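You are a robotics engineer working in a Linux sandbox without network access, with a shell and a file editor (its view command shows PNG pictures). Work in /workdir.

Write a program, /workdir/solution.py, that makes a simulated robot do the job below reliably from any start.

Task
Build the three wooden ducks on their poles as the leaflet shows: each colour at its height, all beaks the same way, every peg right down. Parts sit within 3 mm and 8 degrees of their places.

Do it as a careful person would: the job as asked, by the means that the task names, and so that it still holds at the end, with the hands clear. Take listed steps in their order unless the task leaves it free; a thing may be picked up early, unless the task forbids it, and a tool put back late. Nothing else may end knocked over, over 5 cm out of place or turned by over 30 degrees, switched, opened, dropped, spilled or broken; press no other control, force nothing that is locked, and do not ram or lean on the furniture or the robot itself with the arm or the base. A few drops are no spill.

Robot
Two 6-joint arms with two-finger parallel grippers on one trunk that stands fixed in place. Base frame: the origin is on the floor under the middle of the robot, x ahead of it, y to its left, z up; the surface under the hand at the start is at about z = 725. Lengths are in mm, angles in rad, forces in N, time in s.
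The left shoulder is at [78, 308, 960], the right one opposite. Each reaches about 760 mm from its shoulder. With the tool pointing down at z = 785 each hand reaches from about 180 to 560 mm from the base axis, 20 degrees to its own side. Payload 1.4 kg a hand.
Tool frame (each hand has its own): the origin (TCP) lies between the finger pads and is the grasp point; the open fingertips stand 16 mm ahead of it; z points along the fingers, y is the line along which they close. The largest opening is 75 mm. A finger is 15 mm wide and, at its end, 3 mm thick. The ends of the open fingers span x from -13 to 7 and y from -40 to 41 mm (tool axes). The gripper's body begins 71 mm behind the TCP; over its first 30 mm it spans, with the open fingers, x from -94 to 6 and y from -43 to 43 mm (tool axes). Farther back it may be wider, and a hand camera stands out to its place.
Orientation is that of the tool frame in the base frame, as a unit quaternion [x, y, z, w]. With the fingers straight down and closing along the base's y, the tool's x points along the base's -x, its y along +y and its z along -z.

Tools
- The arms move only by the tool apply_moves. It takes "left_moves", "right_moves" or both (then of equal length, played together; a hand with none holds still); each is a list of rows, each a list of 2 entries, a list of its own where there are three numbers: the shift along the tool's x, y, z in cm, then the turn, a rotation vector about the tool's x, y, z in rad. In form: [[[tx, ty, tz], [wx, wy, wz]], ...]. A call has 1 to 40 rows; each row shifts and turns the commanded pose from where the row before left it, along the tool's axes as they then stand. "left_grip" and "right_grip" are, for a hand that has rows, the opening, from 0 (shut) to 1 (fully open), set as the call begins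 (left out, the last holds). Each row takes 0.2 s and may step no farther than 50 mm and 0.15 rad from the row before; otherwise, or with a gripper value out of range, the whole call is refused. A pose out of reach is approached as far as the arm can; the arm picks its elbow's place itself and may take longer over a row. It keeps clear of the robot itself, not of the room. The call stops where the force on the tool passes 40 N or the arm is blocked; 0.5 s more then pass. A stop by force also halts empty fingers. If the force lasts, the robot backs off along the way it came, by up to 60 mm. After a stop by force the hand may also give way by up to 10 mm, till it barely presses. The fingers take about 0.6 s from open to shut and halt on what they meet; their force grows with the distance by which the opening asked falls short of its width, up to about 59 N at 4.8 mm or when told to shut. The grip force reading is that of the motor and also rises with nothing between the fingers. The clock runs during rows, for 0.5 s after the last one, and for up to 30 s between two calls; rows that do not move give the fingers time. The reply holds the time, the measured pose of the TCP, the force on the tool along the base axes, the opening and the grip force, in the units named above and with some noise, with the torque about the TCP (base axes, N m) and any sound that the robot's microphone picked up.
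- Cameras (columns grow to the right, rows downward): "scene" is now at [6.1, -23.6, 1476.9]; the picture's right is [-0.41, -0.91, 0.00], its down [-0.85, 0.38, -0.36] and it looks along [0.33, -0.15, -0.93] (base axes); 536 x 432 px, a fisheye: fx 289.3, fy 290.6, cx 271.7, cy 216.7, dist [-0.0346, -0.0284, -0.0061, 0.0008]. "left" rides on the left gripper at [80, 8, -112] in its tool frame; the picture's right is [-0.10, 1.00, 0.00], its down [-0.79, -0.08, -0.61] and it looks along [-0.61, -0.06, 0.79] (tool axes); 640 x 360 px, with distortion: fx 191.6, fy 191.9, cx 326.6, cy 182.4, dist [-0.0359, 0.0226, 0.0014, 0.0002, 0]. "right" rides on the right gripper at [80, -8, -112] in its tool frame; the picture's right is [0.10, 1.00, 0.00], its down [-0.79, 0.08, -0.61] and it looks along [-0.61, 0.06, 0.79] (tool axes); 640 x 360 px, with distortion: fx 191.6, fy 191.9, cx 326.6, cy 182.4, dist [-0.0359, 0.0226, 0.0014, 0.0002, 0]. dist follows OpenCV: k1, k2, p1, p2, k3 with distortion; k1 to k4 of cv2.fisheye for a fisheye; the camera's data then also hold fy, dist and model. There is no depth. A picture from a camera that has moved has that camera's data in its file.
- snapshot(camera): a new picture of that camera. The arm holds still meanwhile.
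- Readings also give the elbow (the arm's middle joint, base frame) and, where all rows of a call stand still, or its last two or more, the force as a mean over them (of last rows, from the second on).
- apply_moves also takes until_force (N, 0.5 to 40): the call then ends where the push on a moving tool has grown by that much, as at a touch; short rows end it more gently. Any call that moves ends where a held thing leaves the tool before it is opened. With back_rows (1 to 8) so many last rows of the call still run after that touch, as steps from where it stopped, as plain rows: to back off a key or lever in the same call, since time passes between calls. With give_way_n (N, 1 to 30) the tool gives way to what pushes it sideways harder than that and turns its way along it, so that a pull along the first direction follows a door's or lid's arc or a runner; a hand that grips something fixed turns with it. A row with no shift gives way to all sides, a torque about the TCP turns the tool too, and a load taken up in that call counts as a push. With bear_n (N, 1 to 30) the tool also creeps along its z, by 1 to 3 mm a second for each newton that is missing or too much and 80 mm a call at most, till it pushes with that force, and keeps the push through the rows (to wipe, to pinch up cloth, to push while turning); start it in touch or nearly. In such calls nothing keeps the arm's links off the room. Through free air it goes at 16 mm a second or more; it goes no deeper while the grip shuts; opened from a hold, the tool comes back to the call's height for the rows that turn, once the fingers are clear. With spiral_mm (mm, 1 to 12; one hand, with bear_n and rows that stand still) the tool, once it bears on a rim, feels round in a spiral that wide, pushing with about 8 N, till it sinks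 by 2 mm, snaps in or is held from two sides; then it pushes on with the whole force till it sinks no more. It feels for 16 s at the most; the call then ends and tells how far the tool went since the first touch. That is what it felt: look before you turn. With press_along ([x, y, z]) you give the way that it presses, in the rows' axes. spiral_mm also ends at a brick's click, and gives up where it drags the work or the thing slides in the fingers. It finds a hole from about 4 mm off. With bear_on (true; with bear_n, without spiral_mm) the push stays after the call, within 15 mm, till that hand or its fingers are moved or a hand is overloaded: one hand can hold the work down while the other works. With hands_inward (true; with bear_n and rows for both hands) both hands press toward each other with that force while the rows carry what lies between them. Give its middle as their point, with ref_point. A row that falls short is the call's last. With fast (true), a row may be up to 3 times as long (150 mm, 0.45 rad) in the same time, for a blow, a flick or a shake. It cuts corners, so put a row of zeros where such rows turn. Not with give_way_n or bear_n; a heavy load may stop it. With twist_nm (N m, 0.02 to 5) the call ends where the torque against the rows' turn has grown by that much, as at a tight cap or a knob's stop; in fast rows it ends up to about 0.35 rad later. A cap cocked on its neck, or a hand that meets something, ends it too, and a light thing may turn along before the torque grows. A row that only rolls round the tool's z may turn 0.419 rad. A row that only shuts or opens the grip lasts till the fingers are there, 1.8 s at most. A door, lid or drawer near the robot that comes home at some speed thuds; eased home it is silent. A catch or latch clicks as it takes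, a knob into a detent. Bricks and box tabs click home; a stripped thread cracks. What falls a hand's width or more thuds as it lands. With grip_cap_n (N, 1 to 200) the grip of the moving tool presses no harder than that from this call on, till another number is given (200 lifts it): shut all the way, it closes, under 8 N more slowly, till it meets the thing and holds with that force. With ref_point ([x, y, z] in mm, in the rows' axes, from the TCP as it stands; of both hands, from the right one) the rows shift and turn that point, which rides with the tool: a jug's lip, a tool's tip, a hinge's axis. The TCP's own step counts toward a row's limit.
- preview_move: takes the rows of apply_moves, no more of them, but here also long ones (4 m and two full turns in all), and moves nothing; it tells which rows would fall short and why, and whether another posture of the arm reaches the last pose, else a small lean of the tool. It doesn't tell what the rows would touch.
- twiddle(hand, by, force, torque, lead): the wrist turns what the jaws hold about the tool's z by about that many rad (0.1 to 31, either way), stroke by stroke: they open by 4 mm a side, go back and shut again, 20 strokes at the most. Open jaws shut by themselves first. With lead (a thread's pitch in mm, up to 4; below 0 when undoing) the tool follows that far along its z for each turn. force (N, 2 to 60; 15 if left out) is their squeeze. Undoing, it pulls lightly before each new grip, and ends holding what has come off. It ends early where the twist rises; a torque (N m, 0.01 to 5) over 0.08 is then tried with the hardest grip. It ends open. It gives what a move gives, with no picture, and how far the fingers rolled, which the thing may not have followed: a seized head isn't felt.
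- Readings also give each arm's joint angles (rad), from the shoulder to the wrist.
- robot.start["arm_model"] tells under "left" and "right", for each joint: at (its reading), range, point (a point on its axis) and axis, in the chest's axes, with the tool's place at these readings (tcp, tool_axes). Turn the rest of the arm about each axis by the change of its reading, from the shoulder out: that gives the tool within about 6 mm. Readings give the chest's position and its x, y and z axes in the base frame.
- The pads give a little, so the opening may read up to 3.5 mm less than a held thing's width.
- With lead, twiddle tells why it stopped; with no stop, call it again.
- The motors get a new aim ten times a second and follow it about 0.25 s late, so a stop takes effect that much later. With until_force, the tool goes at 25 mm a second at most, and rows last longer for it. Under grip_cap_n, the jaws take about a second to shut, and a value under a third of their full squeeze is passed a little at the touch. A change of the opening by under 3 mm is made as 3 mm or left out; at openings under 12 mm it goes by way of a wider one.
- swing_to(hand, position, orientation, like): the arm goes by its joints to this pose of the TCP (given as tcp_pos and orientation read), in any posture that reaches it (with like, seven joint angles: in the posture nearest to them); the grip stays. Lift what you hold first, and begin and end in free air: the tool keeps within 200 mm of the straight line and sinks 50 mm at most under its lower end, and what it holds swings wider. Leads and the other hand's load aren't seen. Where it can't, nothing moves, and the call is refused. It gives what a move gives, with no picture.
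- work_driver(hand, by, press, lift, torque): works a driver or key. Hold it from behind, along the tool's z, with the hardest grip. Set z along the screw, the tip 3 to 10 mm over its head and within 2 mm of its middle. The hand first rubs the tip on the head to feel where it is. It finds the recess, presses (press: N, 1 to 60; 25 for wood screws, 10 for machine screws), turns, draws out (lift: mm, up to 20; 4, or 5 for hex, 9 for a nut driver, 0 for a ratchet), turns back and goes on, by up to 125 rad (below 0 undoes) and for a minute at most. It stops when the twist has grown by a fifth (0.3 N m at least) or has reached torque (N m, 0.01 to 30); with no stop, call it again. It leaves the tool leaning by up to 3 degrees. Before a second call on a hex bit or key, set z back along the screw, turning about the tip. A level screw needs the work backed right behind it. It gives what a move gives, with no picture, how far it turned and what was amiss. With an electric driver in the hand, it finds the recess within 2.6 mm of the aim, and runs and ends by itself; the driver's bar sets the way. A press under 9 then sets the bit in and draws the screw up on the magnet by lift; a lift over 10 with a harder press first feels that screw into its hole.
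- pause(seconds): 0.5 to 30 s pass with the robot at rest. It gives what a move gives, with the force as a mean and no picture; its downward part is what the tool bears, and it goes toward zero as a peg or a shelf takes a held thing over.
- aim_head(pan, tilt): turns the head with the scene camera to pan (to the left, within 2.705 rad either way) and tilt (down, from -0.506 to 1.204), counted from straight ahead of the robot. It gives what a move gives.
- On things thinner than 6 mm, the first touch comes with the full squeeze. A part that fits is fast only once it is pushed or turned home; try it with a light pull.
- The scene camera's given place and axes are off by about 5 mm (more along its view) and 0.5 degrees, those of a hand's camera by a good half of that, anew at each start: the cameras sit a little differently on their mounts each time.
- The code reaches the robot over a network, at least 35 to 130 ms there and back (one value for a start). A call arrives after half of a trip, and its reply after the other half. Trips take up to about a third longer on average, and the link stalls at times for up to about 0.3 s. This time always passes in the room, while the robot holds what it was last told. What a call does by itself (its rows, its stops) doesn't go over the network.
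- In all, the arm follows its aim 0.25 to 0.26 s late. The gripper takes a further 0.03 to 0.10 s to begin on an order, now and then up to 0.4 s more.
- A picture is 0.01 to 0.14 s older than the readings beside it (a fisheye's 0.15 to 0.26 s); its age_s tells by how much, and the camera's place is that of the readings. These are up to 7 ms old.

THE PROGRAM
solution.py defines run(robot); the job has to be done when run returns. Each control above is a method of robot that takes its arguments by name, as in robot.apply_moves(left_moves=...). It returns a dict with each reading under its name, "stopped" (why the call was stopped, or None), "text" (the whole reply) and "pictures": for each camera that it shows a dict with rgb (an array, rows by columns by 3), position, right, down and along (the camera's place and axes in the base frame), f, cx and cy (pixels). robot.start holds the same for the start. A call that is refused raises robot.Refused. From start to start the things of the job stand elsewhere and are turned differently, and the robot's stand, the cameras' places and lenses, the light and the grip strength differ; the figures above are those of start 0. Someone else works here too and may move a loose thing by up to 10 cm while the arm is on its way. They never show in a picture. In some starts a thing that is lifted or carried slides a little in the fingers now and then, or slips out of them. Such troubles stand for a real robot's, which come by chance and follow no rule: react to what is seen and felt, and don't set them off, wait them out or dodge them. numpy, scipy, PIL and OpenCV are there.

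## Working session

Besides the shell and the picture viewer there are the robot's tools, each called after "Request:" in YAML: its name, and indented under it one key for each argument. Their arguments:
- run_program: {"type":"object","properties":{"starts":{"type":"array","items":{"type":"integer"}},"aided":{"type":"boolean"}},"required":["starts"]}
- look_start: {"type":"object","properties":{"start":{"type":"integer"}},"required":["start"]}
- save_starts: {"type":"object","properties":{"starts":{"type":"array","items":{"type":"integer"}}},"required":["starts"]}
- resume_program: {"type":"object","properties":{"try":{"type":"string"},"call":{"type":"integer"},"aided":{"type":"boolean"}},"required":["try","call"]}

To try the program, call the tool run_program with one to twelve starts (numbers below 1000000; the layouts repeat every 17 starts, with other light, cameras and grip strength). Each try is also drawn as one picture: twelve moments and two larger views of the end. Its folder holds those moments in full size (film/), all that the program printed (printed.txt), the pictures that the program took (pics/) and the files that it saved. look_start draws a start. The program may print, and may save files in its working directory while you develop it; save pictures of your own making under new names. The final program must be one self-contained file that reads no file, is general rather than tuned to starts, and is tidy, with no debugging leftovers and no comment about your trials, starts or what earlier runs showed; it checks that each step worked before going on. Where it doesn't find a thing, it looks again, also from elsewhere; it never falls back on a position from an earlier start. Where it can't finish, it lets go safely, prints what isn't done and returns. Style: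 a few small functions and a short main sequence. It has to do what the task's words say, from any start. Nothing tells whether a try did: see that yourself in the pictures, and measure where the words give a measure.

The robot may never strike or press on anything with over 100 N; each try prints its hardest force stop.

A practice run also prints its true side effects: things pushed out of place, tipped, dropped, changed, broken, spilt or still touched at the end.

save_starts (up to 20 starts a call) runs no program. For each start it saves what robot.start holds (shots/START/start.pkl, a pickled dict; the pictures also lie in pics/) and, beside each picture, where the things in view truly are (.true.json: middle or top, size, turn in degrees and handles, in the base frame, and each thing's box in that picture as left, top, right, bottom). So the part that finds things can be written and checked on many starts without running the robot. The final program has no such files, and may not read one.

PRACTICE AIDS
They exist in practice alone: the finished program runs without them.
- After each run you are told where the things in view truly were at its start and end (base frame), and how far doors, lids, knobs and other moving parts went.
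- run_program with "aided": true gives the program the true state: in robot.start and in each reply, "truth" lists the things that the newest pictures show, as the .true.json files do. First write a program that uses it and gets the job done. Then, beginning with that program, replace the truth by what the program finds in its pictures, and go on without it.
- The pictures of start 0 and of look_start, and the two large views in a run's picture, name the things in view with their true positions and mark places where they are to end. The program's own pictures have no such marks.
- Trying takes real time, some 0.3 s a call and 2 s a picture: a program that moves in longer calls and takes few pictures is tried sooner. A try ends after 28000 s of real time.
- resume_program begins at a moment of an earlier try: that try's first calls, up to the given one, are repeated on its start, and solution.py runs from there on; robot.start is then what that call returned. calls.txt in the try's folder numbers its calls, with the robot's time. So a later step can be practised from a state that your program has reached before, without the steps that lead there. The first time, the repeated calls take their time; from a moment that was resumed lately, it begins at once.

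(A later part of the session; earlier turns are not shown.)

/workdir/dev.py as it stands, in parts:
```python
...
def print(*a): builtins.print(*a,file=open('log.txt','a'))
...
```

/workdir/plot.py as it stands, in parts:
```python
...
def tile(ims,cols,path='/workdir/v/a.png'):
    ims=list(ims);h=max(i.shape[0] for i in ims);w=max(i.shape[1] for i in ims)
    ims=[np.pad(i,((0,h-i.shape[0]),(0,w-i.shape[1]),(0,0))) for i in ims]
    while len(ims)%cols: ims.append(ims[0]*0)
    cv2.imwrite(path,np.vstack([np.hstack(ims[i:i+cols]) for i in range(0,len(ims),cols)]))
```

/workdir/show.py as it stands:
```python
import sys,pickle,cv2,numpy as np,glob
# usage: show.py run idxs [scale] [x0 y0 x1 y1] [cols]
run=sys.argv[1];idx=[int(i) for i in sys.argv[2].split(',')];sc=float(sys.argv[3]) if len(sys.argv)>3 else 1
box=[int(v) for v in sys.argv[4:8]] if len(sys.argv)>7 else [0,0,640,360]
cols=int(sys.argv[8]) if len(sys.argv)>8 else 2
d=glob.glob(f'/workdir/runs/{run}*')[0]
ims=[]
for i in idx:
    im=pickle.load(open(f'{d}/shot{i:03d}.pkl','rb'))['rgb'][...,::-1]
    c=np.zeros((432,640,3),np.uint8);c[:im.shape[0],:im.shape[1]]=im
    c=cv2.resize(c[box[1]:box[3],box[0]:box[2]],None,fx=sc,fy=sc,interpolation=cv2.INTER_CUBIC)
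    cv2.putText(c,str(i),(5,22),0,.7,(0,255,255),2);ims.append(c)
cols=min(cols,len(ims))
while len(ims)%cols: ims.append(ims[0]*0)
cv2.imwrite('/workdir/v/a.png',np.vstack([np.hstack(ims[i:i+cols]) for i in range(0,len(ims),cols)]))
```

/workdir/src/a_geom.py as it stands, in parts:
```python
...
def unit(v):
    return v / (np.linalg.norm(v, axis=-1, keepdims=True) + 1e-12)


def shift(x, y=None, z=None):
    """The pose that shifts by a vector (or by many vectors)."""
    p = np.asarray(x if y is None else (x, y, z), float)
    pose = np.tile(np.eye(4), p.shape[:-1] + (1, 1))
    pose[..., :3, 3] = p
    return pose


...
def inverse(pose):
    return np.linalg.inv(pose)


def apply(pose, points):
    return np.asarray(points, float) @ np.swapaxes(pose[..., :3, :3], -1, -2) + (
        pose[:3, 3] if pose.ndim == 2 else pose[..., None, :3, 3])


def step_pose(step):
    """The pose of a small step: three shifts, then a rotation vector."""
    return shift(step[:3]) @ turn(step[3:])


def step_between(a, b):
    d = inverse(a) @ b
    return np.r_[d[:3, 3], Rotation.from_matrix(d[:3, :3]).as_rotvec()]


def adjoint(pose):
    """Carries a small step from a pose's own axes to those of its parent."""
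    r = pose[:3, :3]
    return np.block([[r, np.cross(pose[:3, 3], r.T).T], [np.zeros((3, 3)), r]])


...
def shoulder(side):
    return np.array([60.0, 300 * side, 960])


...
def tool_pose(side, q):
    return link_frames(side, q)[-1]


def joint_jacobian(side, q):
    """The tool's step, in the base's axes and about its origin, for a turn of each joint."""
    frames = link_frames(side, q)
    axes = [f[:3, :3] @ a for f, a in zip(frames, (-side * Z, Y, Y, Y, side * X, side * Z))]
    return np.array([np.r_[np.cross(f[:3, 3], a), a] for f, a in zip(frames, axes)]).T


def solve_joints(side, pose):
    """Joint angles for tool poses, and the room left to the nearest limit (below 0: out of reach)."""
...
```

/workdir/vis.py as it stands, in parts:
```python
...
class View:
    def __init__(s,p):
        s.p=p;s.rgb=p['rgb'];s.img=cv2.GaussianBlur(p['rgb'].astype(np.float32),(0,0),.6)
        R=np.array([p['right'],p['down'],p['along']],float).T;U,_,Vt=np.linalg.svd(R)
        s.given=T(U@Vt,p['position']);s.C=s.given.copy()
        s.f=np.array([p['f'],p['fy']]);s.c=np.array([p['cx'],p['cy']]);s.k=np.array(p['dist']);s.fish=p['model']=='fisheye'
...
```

```bash
cd /workdir; cat > src/b_shapes.py <<'E'

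# ---------------------------------------------------------------- shapes

class Shape:
    """A solid made of convex pieces, with points along every edge that a picture can show."""

    def __init__(self, pieces, marks=(), spacing=1.5):
        self.pieces = [np.asarray(p, float) for p in pieces]
        hulls = [ConvexHull(p) for p in self.pieces]
        self.planes = [np.unique(h.equations.round(6), axis=0) for h in hulls]
        edges = [(*h.points[np.intersect1d(h.simplices[i], h.simplices[j])], h.equations[i, :3], h.equations[j, :3])
                 for h in hulls for i, near in enumerate(h.neighbors) for j in near[near > i]
                 if h.equations[i, :3] @ h.equations[j, :3] < 0.9999]
        edges += [(a, b, normal, normal) for loop, normal in marks for a, b in zip(loop, np.roll(loop, -1, 0))]
        rows = []
        for a, b, n1, n2 in edges:
            count = max(1, round(np.linalg.norm(b - a) / spacing))
            rows += [(a + (b - a) * (k + 0.5) / count, (b - a) / count, n1, n2) for k in range(count)]
        point, along, n1, n2 = np.moveaxis(np.array(rows), 1, 0)
        bend = (n1 * n2).sum(1)
        beyond = [point + 0.05 * a - 0.02 * unit(b - bend[:, None] * a) for a, b in ((n1, n2), (n2, n1))]
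        real = (self.distance(beyond[0]) > 0) & (self.distance(beyond[1]) > 0)
        self.point, self.along, self.n1, self.n2 = point[real], along[real], n1[real], n2[real]
        self.sharp = ((bend < 0.6) | (bend > 0.99999))[real]
        self.corners = np.vstack(self.pieces)
        self.low, self.high = self.corners.min(0), self.corners.max(0)
        self.centre = (self.low + self.high) / 2
        self.radius = np.linalg.norm(self.corners - self.centre, axis=1).max()

    def distance(self, points):
        """A lower bound of the points' distance from the solid; below 0 inside it."""
        return np.min([(points @ p[:, :3].T + p[:, 3]).max(-1) for p in self.planes], 0)

    def hides(self, points, eye, grow=-0.05):
        """Which points the solid hides from an eye."""
        hidden = np.zeros(len(points), bool)
        sight = eye - points
        t = np.clip(((self.centre - points) * sight).sum(1) / (sight * sight).sum(1), 0, 1)
        near = np.linalg.norm(points + sight * t[:, None] - self.centre, axis=1) < self.radius + 2 * abs(grow)
        for planes in self.planes if near.any() else ():
            a = points[near] @ planes[:, :3].T + planes[:, 3] - grow
            b = planes[:, :3] @ eye + planes[:, 3] - grow
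            t = a / np.where(a == b, 1e-9, a - b)
            enters = np.where(a > 0, np.where(b > 0, 2, t), 0).max(1)
            leaves = np.where(b > 0, np.where(a > 0, -1, t), 1).min(1)
            hidden[near] |= enters < leaves
        return hidden

    def edges_seen(self, eye):
        """The edge points that an eye sees, and which of them lie on the outline."""
        front1, front2 = (((eye - self.point) * n).sum(1) > 0 for n in (self.n1, self.n2))
        index = np.flatnonzero((front1 != front2) | (front1 & self.sharp))
        index = index[~self.hides(self.point[index], eye)]
        return index, (front1 != front2)[index]


def box(xs, ys, zs):
    return np.array(list(itertools.product(xs, ys, zs)), float)


def slab(profile, width):
    return np.array([(x, y, z) for x, z in profile for y in (-width / 2, width / 2)], float)


def square(x, y, z, width):
    return np.array([(-1, -1, 0), (1, -1, 0), (1, 1, 0), (-1, 1, 0)]) * width / 2 + (x, y, z)


def rod_shape(diameter, length):
    """A round rod with a chamfered square peg at either end."""
    half, angles = length / 2, np.arange(24) * np.pi / 12
    shaft = [(diameter / 2 * np.cos(a), diameter / 2 * np.sin(a), z) for a in angles for z in (PEG - half, half - PEG)]
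    pegs = [np.vstack([square(0, 0, end * (half - PEG - 1), PEG_WIDTH), square(0, 0, end * (half - CHAMFER), PEG_WIDTH),
                       square(0, 0, end * half, PEG_WIDTH - 2 * CHAMFER)]) for end in (-1, 1)]
    return Shape([shaft] + pegs)


def finger_shape(side):
    """A finger whose pad lies in the plane y = 0."""
    return Shape([np.array([(x, side * y, z) for z, xs, ys in pair for x in xs for y in ys])
                  for pair in zip(FINGER_SECTIONS, FINGER_SECTIONS[1:])], spacing=2)


# ---------------------------------------------------------------- the kit and the gripper

TABLE_Z, FELT_Z = 725.0, 734.0
PEG, PEG_WIDTH, CHAMFER, HOLE_WIDTH = 12.0, 8.0, 1.0, 8.7
STAND_HEIGHT, RACK_HEIGHT = 30.0, 14.0
STAND_HOLES, RACK_HOLES = (-97.2, 0.0, 97.2), (-60.0, 0.0, 60.0)
NECK_SEAT = (27.0, 0.0, 22.0)

FELT = Shape([box((-141, 141), (-406, 406), (-0.03, 0))], spacing=5)
STAND = Shape([box((-45, 45), (-145, 145), (0, STAND_HEIGHT))],
              [(square(0, y, STAND_HEIGHT, HOLE_WIDTH), Z) for y in STAND_HOLES], spacing=3)
RACK = Shape([box((-18, 18), (-85, 85), (0, RACK_HEIGHT))], spacing=3)
NECK = rod_shape(14, 56)
BODY = Shape([slab([(-15, 0), (35, 0), (41.5, 5), (43, 11), (42.5, 17), (36.5, 22), (-10, 22), (-31, 10)], 22),
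              slab([(-15, 0), (-10, 22), (-25, 23.5), (-31, 10)], 22),
              slab([(-31, 10), (-25, 23.5), (-43.5, 32.5)], 22)],
             [(square(*NECK_SEAT, HOLE_WIDTH), Z)])
HEAD = Shape([slab([(-11.5, 0), (11.5, 0), (13, 9), (6, 19.5), (-5.5, 19.5), (-13, 9)], 18),
              slab([(10, 2), (30, 4), (30, 5), (10, 10)], 10)])

FINGER_SECTIONS = [(15.5, (0, 7), (0, 2)), (-3, (-15, 7.5), (0, 5.7)), (-44, (-45, 7.5), (0.5, 19.5)),
                   (-62, (-90, 7.5), (1, 24))]
FINGERS = {side: finger_shape(side) for side in (-1, 1)}
PALM = Shape([box((-94, 14), (-43, 43), (-160, -60))], spacing=50)
E
cat > src/c_view.py <<'E'

# ---------------------------------------------------------------- pictures

def ramp(value, low, high):
    return np.clip((value - low) / (high - low), 0, 1)


class View:
    """A picture with its lens; pose is where the camera is believed to stand."""

    def __init__(self, picture):
        self.image = cv2.GaussianBlur(np.asarray(picture["rgb"], np.float32), (0, 0), 0.6)
        self.pose = shift(picture["position"])
        self.pose[:3, :3] = Rotation.from_matrix(np.array([picture[k] for k in ("right", "down", "along")]).T).as_matrix()
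        self.focal, self.middle = np.array([picture["f"], picture["fy"]]), np.array([picture["cx"], picture["cy"]])
        self.dist, self.fisheye = np.array(picture["dist"], float), picture["model"] == "fisheye"
        red, green, blue = np.moveaxis(cv2.GaussianBlur(self.image, (0, 0), 0.6), -1, 0)
        self.green = np.clip(np.minimum(green - red, 1.5 * (green - blue)) / (green + red + 15), -0.12, 0.06)

    def project(self, points, pose=np.eye(4)):
        """The pixels of points that are given in a pose's frame; those behind the camera fall outside."""
        p, k = apply(inverse(self.pose) @ pose, points), self.dist
        x, y = (p[..., i] / np.maximum(p[..., 2], 1e-3) for i in (0, 1))
        r2 = x * x + y * y + 1e-12
        if self.fisheye:
            t = np.arctan(np.sqrt(r2))
            gain = t * (1 + t ** 2 * (k[0] + t ** 2 * (k[1] + t ** 2 * (k[2] + t ** 2 * k[3])))) / np.sqrt(r2)
            return np.stack([x * gain, y * gain], -1) * self.focal + self.middle
        r2 = np.minimum(r2, 20)
        gain = 1 + r2 * (k[0] + r2 * (k[1] + r2 * k[4])) + 2 * k[2] * y + 2 * k[3] * x
        return np.stack([x * gain + k[3] * r2, y * gain + k[2] * r2], -1) * self.focal + self.middle

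    def shows(self, pixels, border=3):
        return ((pixels > border) & (pixels < np.array(self.image.shape[1::-1]) - 1 - border)).all(-1)

    @staticmethod
    def sample(image, pixels):
        flat = np.clip(pixels, -10, 1000).astype(np.float32).reshape(-1, 2)
        grid = np.pad(flat, ((0, 1024 - len(flat) % 1024), (0, 0))).reshape(-1, 1024, 2)
        values = cv2.remap(image, grid, None, cv2.INTER_LINEAR, borderMode=cv2.BORDER_REPLICATE)
        return values.reshape(grid.size // 2, -1)[:len(flat)].reshape(pixels.shape[:-1] + image.shape[2:])

    def clear(self, points, blockers):
        """Which points of the room lie in the picture and behind none of the (shape, pose, margin) blockers."""
        clear = self.shows(self.project(points))
        for shape, pose, margin in blockers:
            if clear.any():
                into = inverse(pose)
                clear[clear] = ~shape.hides(apply(into, points[clear]), apply(into, self.pose[:3, 3]), margin)
        return clear

    def find_edges(self, pixels, normals, reach):
        """How far along each normal the likeliest edge lies, and how distinct it is (0 to 1)."""
        steps = np.arange(-np.ceil(2 * reach.max()) - 2, np.ceil(2 * reach.max()) + 2.1) / 2
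        line = pixels[:, None] + steps[:, None] * normals[:, None]
        beside = 0.8 * normals[:, None, ::-1] * (-1, 1)
        profile = sum(self.sample(self.image, line + k * beside) for k in (-1, 0, 1)) / 3
        slope, steps = np.linalg.norm(profile[:, 2:] - profile[:, :-2], axis=2), steps[2:-2]
        before, here, after = slope[:, :-2], slope[:, 1:-1], slope[:, 2:]
        near = (abs(steps) <= reach[:, None] + 0.25) * np.exp(-(steps / reach[:, None]) ** 2)
        merit = ((here >= after) & (here > before)) * np.sqrt(here) * near
        best = np.arange(len(pixels)), merit.argmax(1)
        a, b, c = before[best], here[best], after[best]
        offset = steps[best[1]] + np.clip((a - c) / np.minimum(a - 2 * b + c, -1e-6), -1, 1) / 4
        return offset, (merit[best] > 0) * ramp(b, 2.5, 12.5)

    def find_felt_edges(self, pixels, normals, reach, inward):
        """The same for edges that have the felt on one side; inward is 1 where it lies against the normal."""
        steps = np.arange(-np.ceil(reach.max()) - 3, np.ceil(reach.max()) + 3.1)
        green = self.sample(self.green, pixels[:, None] + inward * steps[:, None] * normals[:, None])
        fall = ramp(np.minimum(green[:, :-6], green[:, 1:-5]), -0.01, 0.02) * (green[:, 2:-4] - green[:, 4:-2])
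        best = (fall * np.exp(-0.5 * (steps[3:-3] / reach[:, None]) ** 2)).argmax(1)
        return inward * steps[3:-3][best], ramp(fall[np.arange(len(best)), best], 0.02, 0.06)


class Outline:
    """The edges of a shape that a view should show, matched with those that it does show."""

    def __init__(self, view, shape, pose, blockers):
        self.view, self.shape = view, shape
        index, rim = shape.edges_seen(apply(inverse(pose), view.pose[:3, 3]))
        clear = view.clear(apply(pose, shape.point[index]), blockers)
        self.index, self.rim = index[clear], rim[clear]
        self.point = shape.point[self.index]

    def match(self, pose, doubt, by_felt=False):
        """Seeks each edge as far off as the doubt (the covariance of the pose's step) lets it lie."""
        shape, index = self.shape, self.index
        along = shape.along[index]
        probes = [0 * X, X, Y, Z, along, shape.n1[index] + shape.n2[index]]
        pixels, *moves = self.view.project(np.array([self.point + 0.01 * p for p in probes]), pose)
        *by_axis, tangent, outward = [(m - pixels) * 100 for m in moves]
        normals = unit(tangent[:, ::-1] * (-1, 1))
        normals *= np.where((normals * outward).sum(1) < 0, -1, 1)[:, None]
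        pull = np.array([(m * normals).sum(1) for m in by_axis]).T
        self.rows = np.c_[pull, np.cross(self.point, pull)]
        self.reach = np.clip(1.3 + 2.5 * np.sqrt(abs((self.rows @ doubt) * self.rows).sum(1)), 0, 30)
        self.length = np.minimum(np.linalg.norm(tangent, axis=1) / 1.5, 1)
        if by_felt:
            self.offset, found = self.view.find_felt_edges(pixels, normals, self.reach + 2, 1 if shape is FELT else -1)
            self.found = found * self.rim
        else:
            self.offset, self.found = self.view.find_edges(pixels, normals, self.reach)

    def score(self):
        """The share of the edges that the picture shows in their places, the outline counting most."""
        weight = self.length * np.where(self.rim, 1, 0.3)
        return (weight * self.found * ramp(abs(self.offset), 1.1, 0.6)).sum() / (weight.sum() + 2)

    def equations(self, step=np.zeros(6)):
        """Six equations of unit noise for the pose's step, with outliers and the picture's biases left out."""
        noise = 0.35 + 0.25 * (self.reach - 1.3)
        miss = self.offset - self.rows @ step
        weight = self.found * self.length / (1 + (miss / (1.2 * noise)) ** 2) ** 2 / noise ** 2
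        table = np.c_[self.rows, self.offset, self.rows, self.rim]
        normal = table.T @ (table * weight[:, None])
        bias = np.r_[[0.12] * 3, [0.12 / self.shape.radius + 0.0005] * 3, 0.25]
        normal = normal[:7, :7] - normal[:7, 7:] @ np.linalg.solve(normal[7:, 7:] + np.diag(bias ** -2), normal[7:, :7])
        root = np.linalg.cholesky(normal[:6, :6] + 1e-5 * np.eye(6))
        return root.T, np.linalg.solve(root, normal[:6, 6])
E
cat > src/d_map.py <<'E'

# ---------------------------------------------------------------- what is known about the room

class Thing:
    """A rigid thing whose pose is given in the frame of its parent: the room, an arm or another thing."""

    def __init__(self, name, shape, pose=None, parent=None):
        self.name, self.shape, self.pose, self.parent, self.slot = name, shape, pose, parent, None

    def correct(self, step):
        self.pose = self.pose @ step_pose(step)

    def locate(self, size):
        """Its pose in the room, and how that follows from the filter's state."""
        pose, follows = self.parent.locate(size) if self.parent else (np.eye(4), np.zeros((6, size)))
        pose = pose @ self.pose
        if self.slot:
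            follows[:, self.slot] += adjoint(pose)
        return pose, follows

    def where(self):
        return self.parent.where() @ self.pose if self.parent else self.pose


class Belief:
    """A Kalman filter over the poses of the things and the errors of the arms and their cameras."""

    def __init__(self):
        self.cov, self.members = np.zeros((0, 0)), []

    def reset(self, member, spread):
        """Enters a member, or forgets what ties it to the others."""
        if member.slot is None:
            member.slot = slice(len(self.cov), len(self.cov) + len(spread))
            self.cov = block_diag(self.cov, np.eye(len(spread)))
            self.members.append(member)
        self.cov[member.slot], self.cov[:, member.slot] = 0, 0
        self.loosen(member, spread)

    def loosen(self, member, spread):
        self.cov[member.slot, member.slot] += np.diag(np.square(spread))

    def fade(self, index, keep, spread):
        """Lets passing errors lose their memory."""
        self.cov[index] *= keep
        self.cov[:, index] *= keep
        self.cov[index, index] += (1 - keep ** 2) * spread ** 2

    def correct(self, change):
        for member in self.members:
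            if member.pose is not None:
                member.correct(change[member.slot])

    def seen_from(self, camera, thing):
        """A thing's pose, and how its step as seen from a camera follows from the state."""
        pose, follows = thing.locate(len(self.cov))
        return pose, adjoint(inverse(pose)) @ (follows - camera.locate(len(self.cov))[1])

    def absorb(self, view, camera, things, blockers, by_felt=False):
        """Fits the state to the edges of a picture; gives each thing's score where enough of it is in view."""
        total, scores, trusted = np.zeros(len(self.cov)), {}, list(things)
        for stage, share in enumerate((1, 0.4, 0.15, 0.05, 0.01, 0, 0, 0)):
            view.pose = camera.where()
            if stage in (0, 2, 5):
                solids = blockers()
                outlines = {t: Outline(view, t.shape, t.where(), [s[1:] for s in solids if s[0] is not t]) for t in things}
            links = {t: self.seen_from(camera, t) for t in things if len(outlines[t].index) > 8}
            for thing, (pose, link) in links.items():
                outlines[thing].match(pose, share * link @ self.cov @ link.T, by_felt)
            if stage >= 5 and not by_felt:
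                scores = {t: outlines[t].score() for t in links if outlines[t].length.sum() > 15}
                trusted = [t for t in trusted if scores.get(t, 0) > 0.4]
            used = [(outlines[t], links[t][1]) for t in trusted if t in links]
            change = np.zeros(len(total))
            for _ in range(3):
                parts = [(outline.equations(link @ change), link) for outline, link in used]
                rows = np.vstack([a @ link for (a, _), link in parts] + [0 * total])
                gain = np.linalg.solve(rows @ self.cov @ rows.T + np.eye(len(rows)), rows @ self.cov).T
                change = gain @ (np.concatenate([b for (_, b), _ in parts] + [[0]]) + rows @ total) - total
            self.correct(change)
            total += change
        view.pose = camera.where()
        self.cov -= (0.97 if by_felt else 1) * gain @ rows @ self.cov
        self.cov = (self.cov + self.cov.T) / 2
        return scores
E
cat > src/e_arm.py <<'E'

# ---------------------------------------------------------------- the arms

JOINT_PLAY = np.array([2.5, 2, 2, 3, 3, 3]) / 1000
JOINT_DRAG = np.array([4.5, 12.5, 8, 5, 9, 8]) / 1000


class Arm:
    """An arm with its gripper and camera. errors: joint zeros, passing joint errors and the shoulder's step."""

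    def __init__(self, robot, belief, name, side):
        self.robot, self.belief, self.name, self.side = robot, belief, name, side
        self.errors, self.slot, self.joints, self.load = np.zeros(18), None, None, None
        self.fingers = [Thing("finger", FINGERS[s], parent=self) for s in (-1, 1)]
        self.palm = Thing("palm", PALM, np.eye(4), self)
        belief.reset(self, np.r_[[0.04] * 6, JOINT_PLAY, [8] * 3, [0.015] * 3])
        self.read(robot.start)
        self.aim = self.joints
        self.camera = Thing("camera", None, inverse(self.pose) @ View(robot.start["pictures"][name]).pose, self)
        belief.reset(self.camera, [4, 4, 5, 0.008, 0.008, 0.008])

    def read(self, reply):
        self.pose = shift(reply[self.name + "_tcp_pos"])
        self.pose[:3, :3] = Rotation.from_quat(reply[self.name + "_orientation"]).as_matrix()
        self.width, self.force = reply[self.name + "_width"], np.array(reply[self.name + "_ft_force"])
        for finger, side in zip(self.fingers, (-1, 1)):
            finger.pose = shift(0, side * self.width / 2, 0)
        before, self.joints = self.joints, solve_joints(self.side, self.pose)[0]
        if before is not None:
            keep = 0.97 * np.exp(-2 * np.linalg.norm(self.joints - before))
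            self.errors[6:12] *= keep
            for j in range(6):
                self.belief.fade(self.slot.start + 6 + j, keep, JOINT_PLAY[j])

    def correct(self, change):
        self.errors += change

    def mounting(self):
        return shift(shoulder(self.side)) @ step_pose(self.errors[12:]) @ shift(-shoulder(self.side))

    def true_joints(self):
        return self.joints + self.errors[:6] + self.errors[6:12]

    def where(self):
        """The tool's true pose."""
        return self.mounting() @ tool_pose(self.side, self.true_joints())

    def locate(self, size):
        by_joint = adjoint(self.mounting()) @ joint_jacobian(self.side, self.true_joints())
        follows = np.zeros((6, size))
        follows[:, self.slot] = np.c_[by_joint, by_joint, adjoint(shift(shoulder(self.side)))]
        return self.where(), follows

    def joints_for(self, pose):
        """The joint readings at which the tool truly has a pose, and the room left to the nearest limit."""
        q, room = solve_joints(self.side, inverse(self.mounting()) @ pose)
        q = q - self.errors[:6] - self.errors[6:12]
        return q, np.minimum(room, np.minimum(q - JOINT_LOW, JOINT_HIGH - q).min(-1))

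    def swing(self, joints):
        """Goes through free air to joint angles and so makes the robot's aim known."""
        pose = tool_pose(self.side, joints)
        self.read(self.robot.swing_to(hand=self.name, position=pose[:3, 3].tolist(),
                                      orientation=Rotation.from_matrix(pose[:3, :3]).as_quat().tolist()))
        self.aim = joints

    def play(self, path, opening=None, **options):
        """Sends the aim through joint angles, in as many rows as that takes."""
        aims = [self.aim]
        for joints in path:
            joints = np.clip(joints, JOINT_LOW + 0.005, JOINT_HIGH - 0.005)
            for count in itertools.count(1):
                leg = np.linspace(aims[-1], joints, count + 1)
                poses = tool_pose(self.side, leg)
                steps = np.array([step_between(a, b) for a, b in zip(poses, poses[1:])]).reshape(-1, 2, 3)
                if (np.linalg.norm(steps, axis=2) < (40, 0.13)).all():
                    break
            aims += list(leg[1:])
        poses = tool_pose(self.side, aims)
        rows = [(step_between(a, b).reshape(2, 3) * [[0.1], [1]]).tolist() for a, b in zip(poses, poses[1:])]
        if opening is not None:
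            options[self.name + "_grip"] = float(np.clip(opening / 75, 0, 1))
        for first in range(0, len(rows), 40):
            self.reply = self.robot.apply_moves(**{self.name + "_moves": rows[first:first + 40]}, **options)
            self.read(self.reply)
        self.aim = aims[-1]

    def glide(self, pose, pace=4.0, rest=1):
        """Goes straight to a true pose, pace mm a row, with the aim led by what friction holds back."""
        start = self.where()
        step = step_between(start, pose)
        count = int(np.ceil(max(np.linalg.norm(step[:3]), 150 * np.linalg.norm(step[3:]), 1) / pace))
        path = self.joints_for(np.array([start @ step_pose(step * k / count) for k in range(count + 1)]))[0]
        lead = JOINT_DRAG * np.clip((path[-1] - path[0]) / 0.004, -1, 1)
        self.play(list(path[1:] + lead) + [path[-1] + lead] * rest)

    def grip(self, opening, **options):
        self.play([self.aim] * 3, opening, **options)

    def photograph(self):
        view = View(self.robot.snapshot(camera=self.name)["pictures"][self.name])
        view.pose = self.camera.where()
        return view
E
cat > lib.py <<'E'
import glob,sys,pickle,builtins,os,time
sys.path.insert(0,'/workdir')
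for f in sorted(glob.glob('/workdir/src/*.py')): exec(compile(open(f).read(),f,'exec'))
np.set_printoptions(precision=2,suppress=True,linewidth=190)
from plot import *
def log(*a): builtins.print(*a,file=open('log.txt','a'))
def draw(view,things,solids,sc=2,crop=None):
    x0,y0,x1,y1=crop or (0,0,view.image.shape[1],view.image.shape[0])
    im=cv2.resize(np.clip(view.image[y0:y1,x0:x1,::-1],0,255).astype(np.uint8),None,fx=sc,fy=sc,interpolation=cv2.INTER_CUBIC).copy()
    for t in things:
        o=Outline(view,t.shape,t.where(),[s[1:] for s in solids if s[0] is not t])
        for u in (view.project(o.point,t.where())-(x0,y0)+.5)*sc-.5: cv2.circle(im,tuple(np.round(u*16).astype(int)),9,(255,0,255) if t.name!='finger' else (0,255,255),-1,cv2.LINE_AA,4)
    return im
def load(run,i): return pickle.load(open(glob.glob(f'/workdir/runs/{run}*')[0]+f'/shot{i:03d}.pkl','rb'))
E
cat > t13.py <<'E'
from lib import *
class Fake:
    def __init__(s,run):
        s.start=dict(load(run,1)['read']);s.start['pictures']={}
def setup(run,xy,h,idx):
    p=load(run,idx[0]);f=Fake(run);f.start=dict(p['read']);f.start['pictures']={h:p}
    B=Belief();a=Arm(f,B,h,1 if h=='left' else -1);x,y=xy
    fixed=[Thing('felt',FELT,shift(x,y,734)),Thing('stand',STAND,shift(x+10,y,734)),Thing('rack',RACK,shift(x-100,y-280,734)),Thing('rack2',RACK,shift(x-25,y-280,734))]
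    poles=[Thing('pole',rod_shape(16,L),shift(x-100,y+dy,736+L/2)) for L,dy in((124,-220),(94,-280),(154,-340))]
    for t in poles: B.reset(t,[.5,.5,.5,.005,.005,.03])
    solids=lambda:[(t,t.shape,t.where(),-.05) for t in fixed[1:]+poles]+[(t,t.shape,t.where(),1.) for t in a.fingers+[a.palm]]
    V=[]
    for i in idx:
        p=load(run,i);a.read(p['read']);v=View(p);t0=time.time();before=a.camera.where()
        pose,link=B.seen_from(a.camera,fixed[0]);d=np.sqrt(np.diag(link@B.cov@link.T))
        if d[3:].max()>.012: B.absorb(v,a.camera,fixed,solids,True)
        s=B.absorb(v,a.camera,fixed+poles+a.fingers,solids)
        e=step_between(before,v.pose)
        if i in idx[:8] or i%5==0: print(i,d[3:].max().round(3),e[:3],np.degrees(e[3:]),' '.join('%s %.2f'%(t.name,k) for t,k in s.items()),round(time.time()-t0,2))
        V.append(draw(v,fixed+poles+a.fingers,solids()))
    print(a.camera.pose[:3,3])
    return V
if __name__=='__main__':
    V=setup('006_start8',(500,-15),'left',list(range(1,31)))
    V2=setup('006_start17',(500,-115),'right',list(range(31,61)))
    tile([V[-1],V2[-1]],1)
E
python3 t13.py
```

```text
1 0.07 [ 9.66 -8.71  1.49] [-3.66 -1.28  3.22] felt 0.96 stand 0.86 finger 0.46 finger 0.18 0.43
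2 0.012 [ 3.4  -0.73  1.67] [ 0.14 -0.02 -0.04] felt 0.89 stand 0.67 finger 0.40 finger 0.43 0.19
3 0.005 [-0.41 -0.67  0.1 ] [-0.38 -0.36  0.28] felt 0.92 stand 0.84 rack 0.87 rack2 0.95 pole 0.87 pole 0.97 finger 0.41 finger 0.50 0.27
4 0.006 [-2.47  0.76  0.94] [-0.36 -0.39 -0.22] felt 0.85 stand 0.73 rack 0.79 rack2 0.72 finger 0.44 finger 0.51 0.22
5 0.005 [-0.69 -0.37  0.77] [ 0.17 -0.09  0.1 ] felt 0.92 stand 0.88 rack2 0.77 finger 0.40 finger 0.53 0.27
6 0.005 [ 0.41 -0.49 -0.91] [0.   0.14 0.12] felt 0.92 stand 0.78 finger 0.36 finger 0.48 0.21
7 0.005 [-0.91  0.28  0.62] [0.07 0.01 0.03] felt 0.93 stand 0.79 rack 0.59 rack2 0.65 pole 0.89 pole 0.90 pole 0.70 finger 0.36 finger 0.53 0.37
8 0.004 [ 0.53 -0.63 -1.67] [ 0.1   0.25 -0.03] felt 0.95 stand 0.81 rack 0.36 rack2 0.84 finger 0.42 finger 0.56 0.29
10 0.005 [1.07 1.56 1.65] [-0.23  0.05  0.12] felt 0.92 stand 0.94 finger 0.39 finger 0.52 0.23
15 0.004 [ 0.06 -0.57 -0.42] [-0.06  0.34 -0.12] felt 0.88 stand 0.83 finger 0.38 finger 0.55 0.17
20 0.004 [ 0.83 -0.13 -1.07] [ 0.04  0.06 -0.13] felt 0.92 stand 0.73 rack 0.92 pole 0.88 pole 0.61 pole 0.76 finger 0.40 finger 0.59 0.27
25 0.004 [-1.44 -0.25 -0.2 ] [ 0.17 -0.15 -0.06] felt 0.94 stand 0.87 rack 0.59 rack2 0.87 pole 0.87 finger 0.41 finger 0.57 0.27
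30 0.004 [ 0.16 -0.18 -0.34] [ 0.05 -0.08  0.15] felt 0.93 stand 0.77 finger 0.35 finger 0.45 0.18
[  81.07   10.21 -110.85]
31 0.072 [-10.93  -5.16  -2.19] [-1.07  5.35 -0.44] felt 0.97 stand 0.82 rack 0.99 rack2 0.93 pole 0.78 pole 0.83 pole 0.81 finger 0.51 finger 0.40 0.41
32 0.013 [0.99 5.66 3.26] [-0.31 -0.27 -0.2 ] felt 0.99 stand 0.87 rack 0.97 rack2 0.83 pole 0.25 finger 0.48 finger 0.29 0.47
33 0.008 [-2.31 -1.08  0.86] [ 0.08  0.15 -0.42] felt 0.96 stand 0.89 rack 0.71 rack2 0.90 pole 0.88 pole 0.89 pole 0.71 finger 0.53 finger 0.35 0.29
34 0.004 [-0.12 -0.44  1.05] [-0.32  0.33 -0.27] felt 0.95 stand 0.87 rack 0.85 rack2 0.92 pole 0.87 finger 0.56 finger 0.41 0.25
35 0.006 [3.33 1.24 0.03] [-0.02 -0.23  0.14] felt 0.98 stand 0.95 rack 0.51 rack2 0.93 finger 0.57 finger 0.43 0.26
36 0.005 [-0.38 -0.14 -1.09] [0.11 0.24 0.04] felt 0.99 stand 0.86 rack 0.96 rack2 0.79 pole 0.69 pole 0.82 finger 0.53 finger 0.38 0.33
37 0.005 [ 2.62  0.47 -0.41] [ 0.39 -0.11 -0.32] felt 0.91 stand 0.89 rack 0.82 rack2 0.96 pole 0.88 pole 0.88 pole 0.97 finger 0.51 finger 0.34 0.36
38 0.005 [1.7  0.19 1.29] [0.09 0.73 0.37] felt 0.95 stand 0.86 finger 0.42 finger 0.35 0.19
40 0.004 [-0.03  0.47 -0.51] [0.17 0.   0.31] felt 0.87 stand 0.83 rack 0.77 rack2 0.95 pole 0.89 finger 0.47 finger 0.36 0.27
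45 0.004 [-0.04  0.24 -0.37] [ 0.11 -0.09  0.11] felt 0.89 stand 0.79 rack2 0.92 finger 0.50 finger 0.28 0.13
50 0.004 [0.85 0.14 0.95] [0.12 0.38 0.07] felt 0.97 stand 0.93 finger 0.49 finger 0.32 0.19
55 0.004 [0.08 0.21 0.97] [ 0.11 -0.11  0.19] felt 0.95 stand 0.83 rack 0.81 rack2 0.95 pole 0.92 pole 0.91 pole 0.87 finger 0.55 finger 0.30 0.26
60 0.004 [ 0.86 -0.56  0.56] [ 0.01  0.22 -0.04] felt 0.99 stand 0.91 rack 0.95 rack2 0.83 pole 0.67 pole 0.53 pole 0.60 finger 0.55 finger 0.46 0.27
[  86.23   -3.98 -114.44]
```

View /workdir/v/a.png

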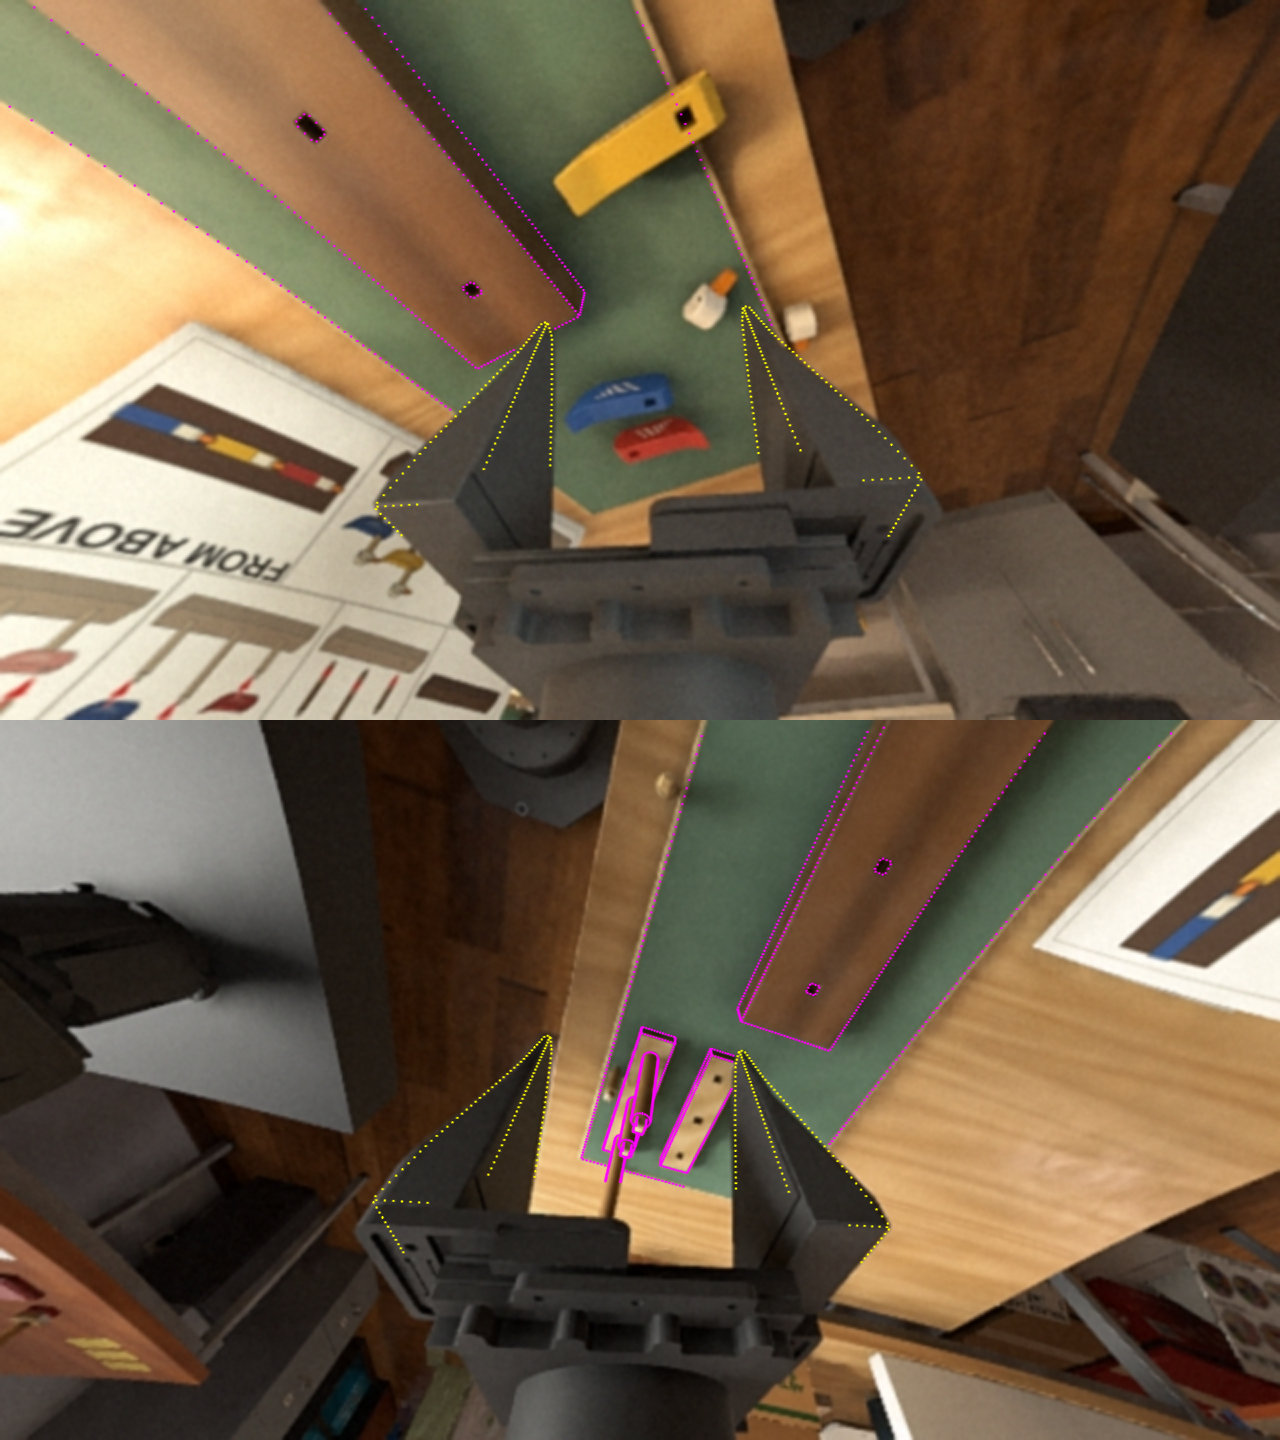

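```bash
cd /workdir; python3 show.py 008_start2 17,18,20,21,23,24 1.2 40 0 640 360 2
```

```text
(no output)
```

View /workdir/v/a.png

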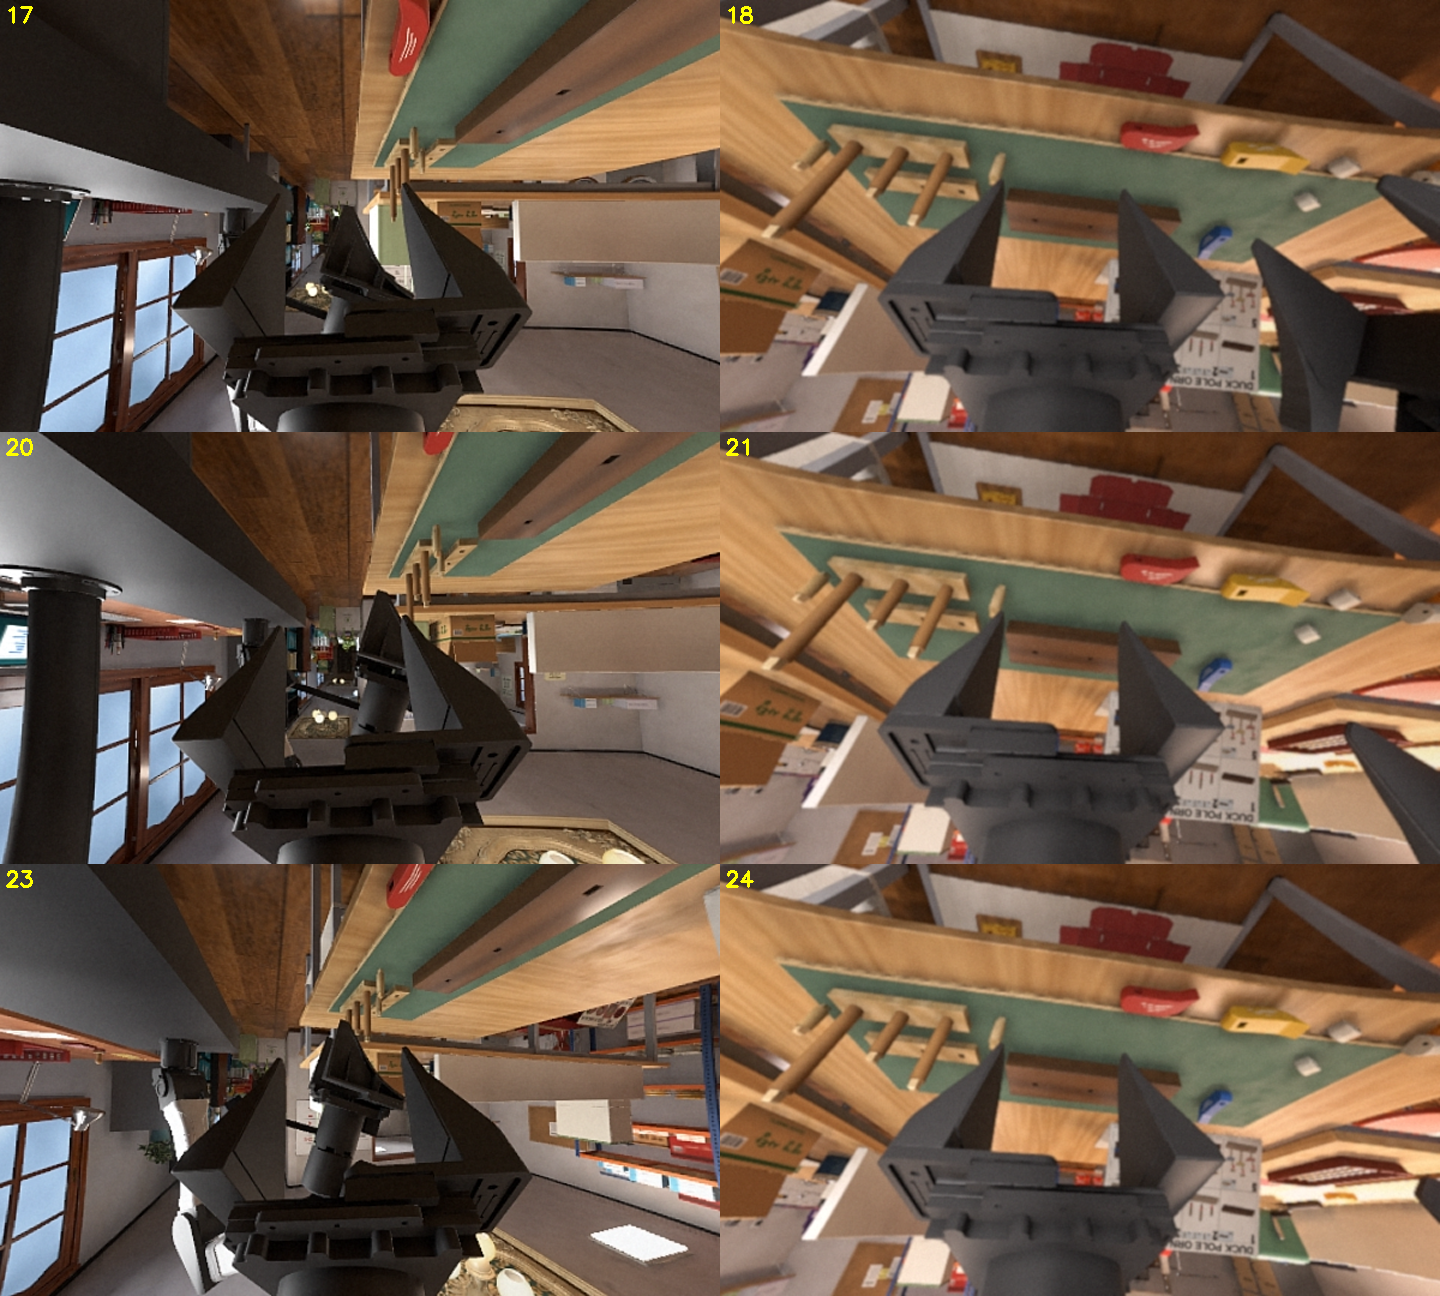

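```bash
cd /workdir; cat > ba.py <<'E'
from lib import *
def allpts(g): return np.vstack([np.asarray(p,float) for p in g[0]]+[l for l,n in g[1]])
def sens(make,p,names,spacing=1.):
    g=make(p);sh=Shape(*g,spacing=spacing);C=allpts(g)
    dC=np.stack([(allpts(make({**p,k:p[k]+1e-3}))-C)*1e3 for k in names],-1)
    d=C[None]-sh.point[:,None];u=unit(sh.along)[:,None];t=(d*u).sum(2);on=np.linalg.norm(d-t[...,None]*u,axis=2)<1e-4
    a=np.where(on&(t<0),t,-1e9).argmax(1);b=np.where(on&(t>0),t,1e9).argmin(1);r=np.arange(len(a));f=(-t[r,a]/(t[r,b]-t[r,a]))[:,None,None]
    return sh,dC[a]*(1-f)+dC[b]*f
def fit(makes,p,sig,groups,iters=8,rimonly=False,doubt0=1.,extra=None):
    """groups: dict(pose (common frame), prior, sig, obs=[(view,[(make index, rel pose)],blockers)])"""
    names=list(sig);p0=dict(p);p=dict(p);sg=np.array([sig[k] for k in names])
    for it in range(iters):
        S=[sens(m,p,names) for m in makes];n=len(names);H=np.diag(sg**-2.);g=np.array([p0[k]-p[k] for k in names])/sg**2;back=[];sc=[]
        for G in groups:
            Hg=np.zeros((n+7,n+7));Hg[n+6,n+6]=1;gg=np.zeros(n+7);Hg[n:n+6,n:n+6]=np.diag(np.array(G['sig'],float)**-2);gg[n:n+6]=Hg[n:n+6,n:n+6]@step_between(G['pose'],G['prior'])
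            for view,items,bl in G['obs']:
                for k,rel in items:
                    sh,dP=S[k];M=G['pose']@rel;o=Outline(view,sh,M,list(bl)+[(S[j][0],G['pose']@r2,-.05) for j,r2 in items if r2 is not rel])
                    if len(o.index)<8: continue
                    o.match(M,np.diag([1,1,1,1e-4,1e-4,1e-4])*doubt0*.4**it);sc.append(o.score())
                    A=np.c_[np.einsum('ij,ijk->ik',o.rows[:,:3],dP[o.index]),o.rows@adjoint(inverse(rel)),0*o.rim,o.rows,o.rim]
                    noise=.35+.25*(o.reach-1.3);w=o.found*o.length/(1+(o.offset/(1.5*noise))**2)**2/noise**2*(o.rim if rimonly else 1)
                    N=A.T@(A*w[:,None]);b=A.T@(w*o.offset);m=n+7;b7=G.get('bias',.12);K=np.linalg.inv(N[m:,m:]+np.diag(np.r_[[b7]*3,[b7/100]*3,.12]**-2.))
                    Hg+=N[:m,:m]-N[:m,m:]@K@N[m:,:m];gg+=b[:m]-N[:m,m:]@K@b[m:]
            K=np.linalg.inv(Hg[n:,n:]);H+=Hg[:n,:n]-Hg[:n,n:]@K@Hg[n:,:n];g+=gg[:n]-Hg[:n,n:]@K@gg[n:];back.append((K@gg[n:],K@Hg[n:,:n]))
        d=np.linalg.solve(H,g)
        for k,e in zip(names,d): p[k]+=e
        for G,(a,b) in zip(groups,back): G['pose']=G['pose']@step_pose((a-b@d)[:6])
    print('score',np.mean(sc).round(2),np.min(sc).round(2),{k:(round(float(p[k]),2),round(float(s),2)) for k,s in zip(names,np.sqrt(np.diag(np.linalg.inv(H))))})
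    return p,[s[0] for s in S]
E
cat > t14.py <<'E'
from ba import *
def toolof(r,h):
    P=shift(r[h+'_tcp_pos']);P[:3,:3]=Rotation.from_quat(r[h+'_orientation']).as_matrix();return P
def mk(side):
    def f(p):
        sec=[(p[f'z{i}'],(p[f'b{i}'],p[f'f{i}']),(p[f'i{i}'],p[f'o{i}'])) for i in range(5)]
        return [np.array([(x,side*y,z) for z,xs,ys in pair for x in xs for y in ys]) for pair in zip(sec,sec[1:])],[]
    return f
p={};sig={}
for i,(z,b,f,a,o) in enumerate([(15.5,0,7,0,2),(-3,-15,7.5,0,5.7),(-22,-30,7.5,.3,12),(-44,-45,7.5,.8,19.5),(-56,-65,7.5,1.5,23)]):
    p.update({f'z{i}':z,f'b{i}':b,f'f{i}':f,f'i{i}':a,f'o{i}':o});sig.update({f'z{i}':[1,3,.01,.01,.01][i],f'b{i}':3,f'f{i}':1,f'i{i}':.5,f'o{i}':2})
groups=[]
PALM2=Shape([box((-94,14),(-63,63),(-160,-57))],spacing=50)
def group(h,L):
    obs=[]
    for pic,r in L:
        v=View(pic);m=inverse(toolof(r,h))@v.pose;v.pose=np.eye(4);w=r[h+'_width']
        obs.append((v,[(0,shift(0,-w/2,0)),(1,shift(0,w/2,0))],[(PALM2,inverse(m),0)]))
    return dict(pose=inverse(m),prior=inverse(m),sig=[4,4,4,.012,.012,.012],obs=obs,bias=.03,h=h)
for s in range(17):
    d=pickle.load(open(f'shots/{s}/start.pkl','rb'))
    for h in('left','right'):
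        L=[(d['pictures'][h],d)]
        if h=='left' and s in(2,12): L=[(load(f'008_start{s}',i),load(f'008_start{s}',i)['read']) for i in range(1,7)]
        if s==8: L=[(load('006_start8',i),load('006_start8',i)['read']) for i in (range(1,7) if h=='left' else range(31,37))]
        groups.append(group(h,L))
fit([mk(-1),mk(1)],p,{k:1e-3 for k in list(sig)[:1]},groups,iters=6,rimonly=True,doubt0=9)
p,sh=fit([mk(-1),mk(1)],p,sig,groups,iters=8,rimonly=True,doubt0=.5)
E=np.array([step_between(inverse(G['prior']),inverse(G['pose'])) for G in groups]);print(E.mean(0)*[1,1,1,57,57,57],E.std(0)*[1,1,1,57,57,57])
ims=[]
for G,k in((groups[4],0),(groups[4],2),(groups[4],4),(groups[17],1)):
    v,items,bl=G['obs'][k];th=[Thing('finger',sh[j],G['pose']@r) for j,r in items];ims.append(draw(v,th,[(None,)+bl[0]],3,(170,140,500,300)))
tile(ims,2)
E
python3 t14.py
```

```text
score 0.61 0.33 {'z0': (15.5, 0.0)}
score 0.81 0.17 {'z0': (12.54, 0.23), 'b0': (-4.42, 0.39), 'f0': (7.36, 0.38), 'i0': (-0.08, 0.04), 'o0': (2.75, 0.05), 'z1': (-12.77, 0.24), 'b1': (-25.41, 0.46), 'f1': (6.92, 0.38), 'i1': (0.34, 0.05), 'o1': (7.66, 0.07), 'z2': (-22.0, 0.01), 'b2': (-33.19, 0.51), 'f2': (7.61, 0.37), 'i2': (1.04, 0.07), 'o2': (10.59, 0.12), 'z3': (-44.0, 0.01), 'b3': (-46.68, 2.32), 'f3': (7.25, 0.38), 'i3': (1.0, 0.08), 'o3': (20.24, 0.13), 'z4': (-56.0, 0.01), 'b4': (-65.0, 3.0), 'f4': (8.65, 0.4), 'i4': (2.41, 0.17), 'o4': (23.42, 0.12)}
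[ 0.02  0.71 -2.44 -0.13  0.12  0.02] [2.19 1.8  3.57 0.2  0.25 0.18]
```

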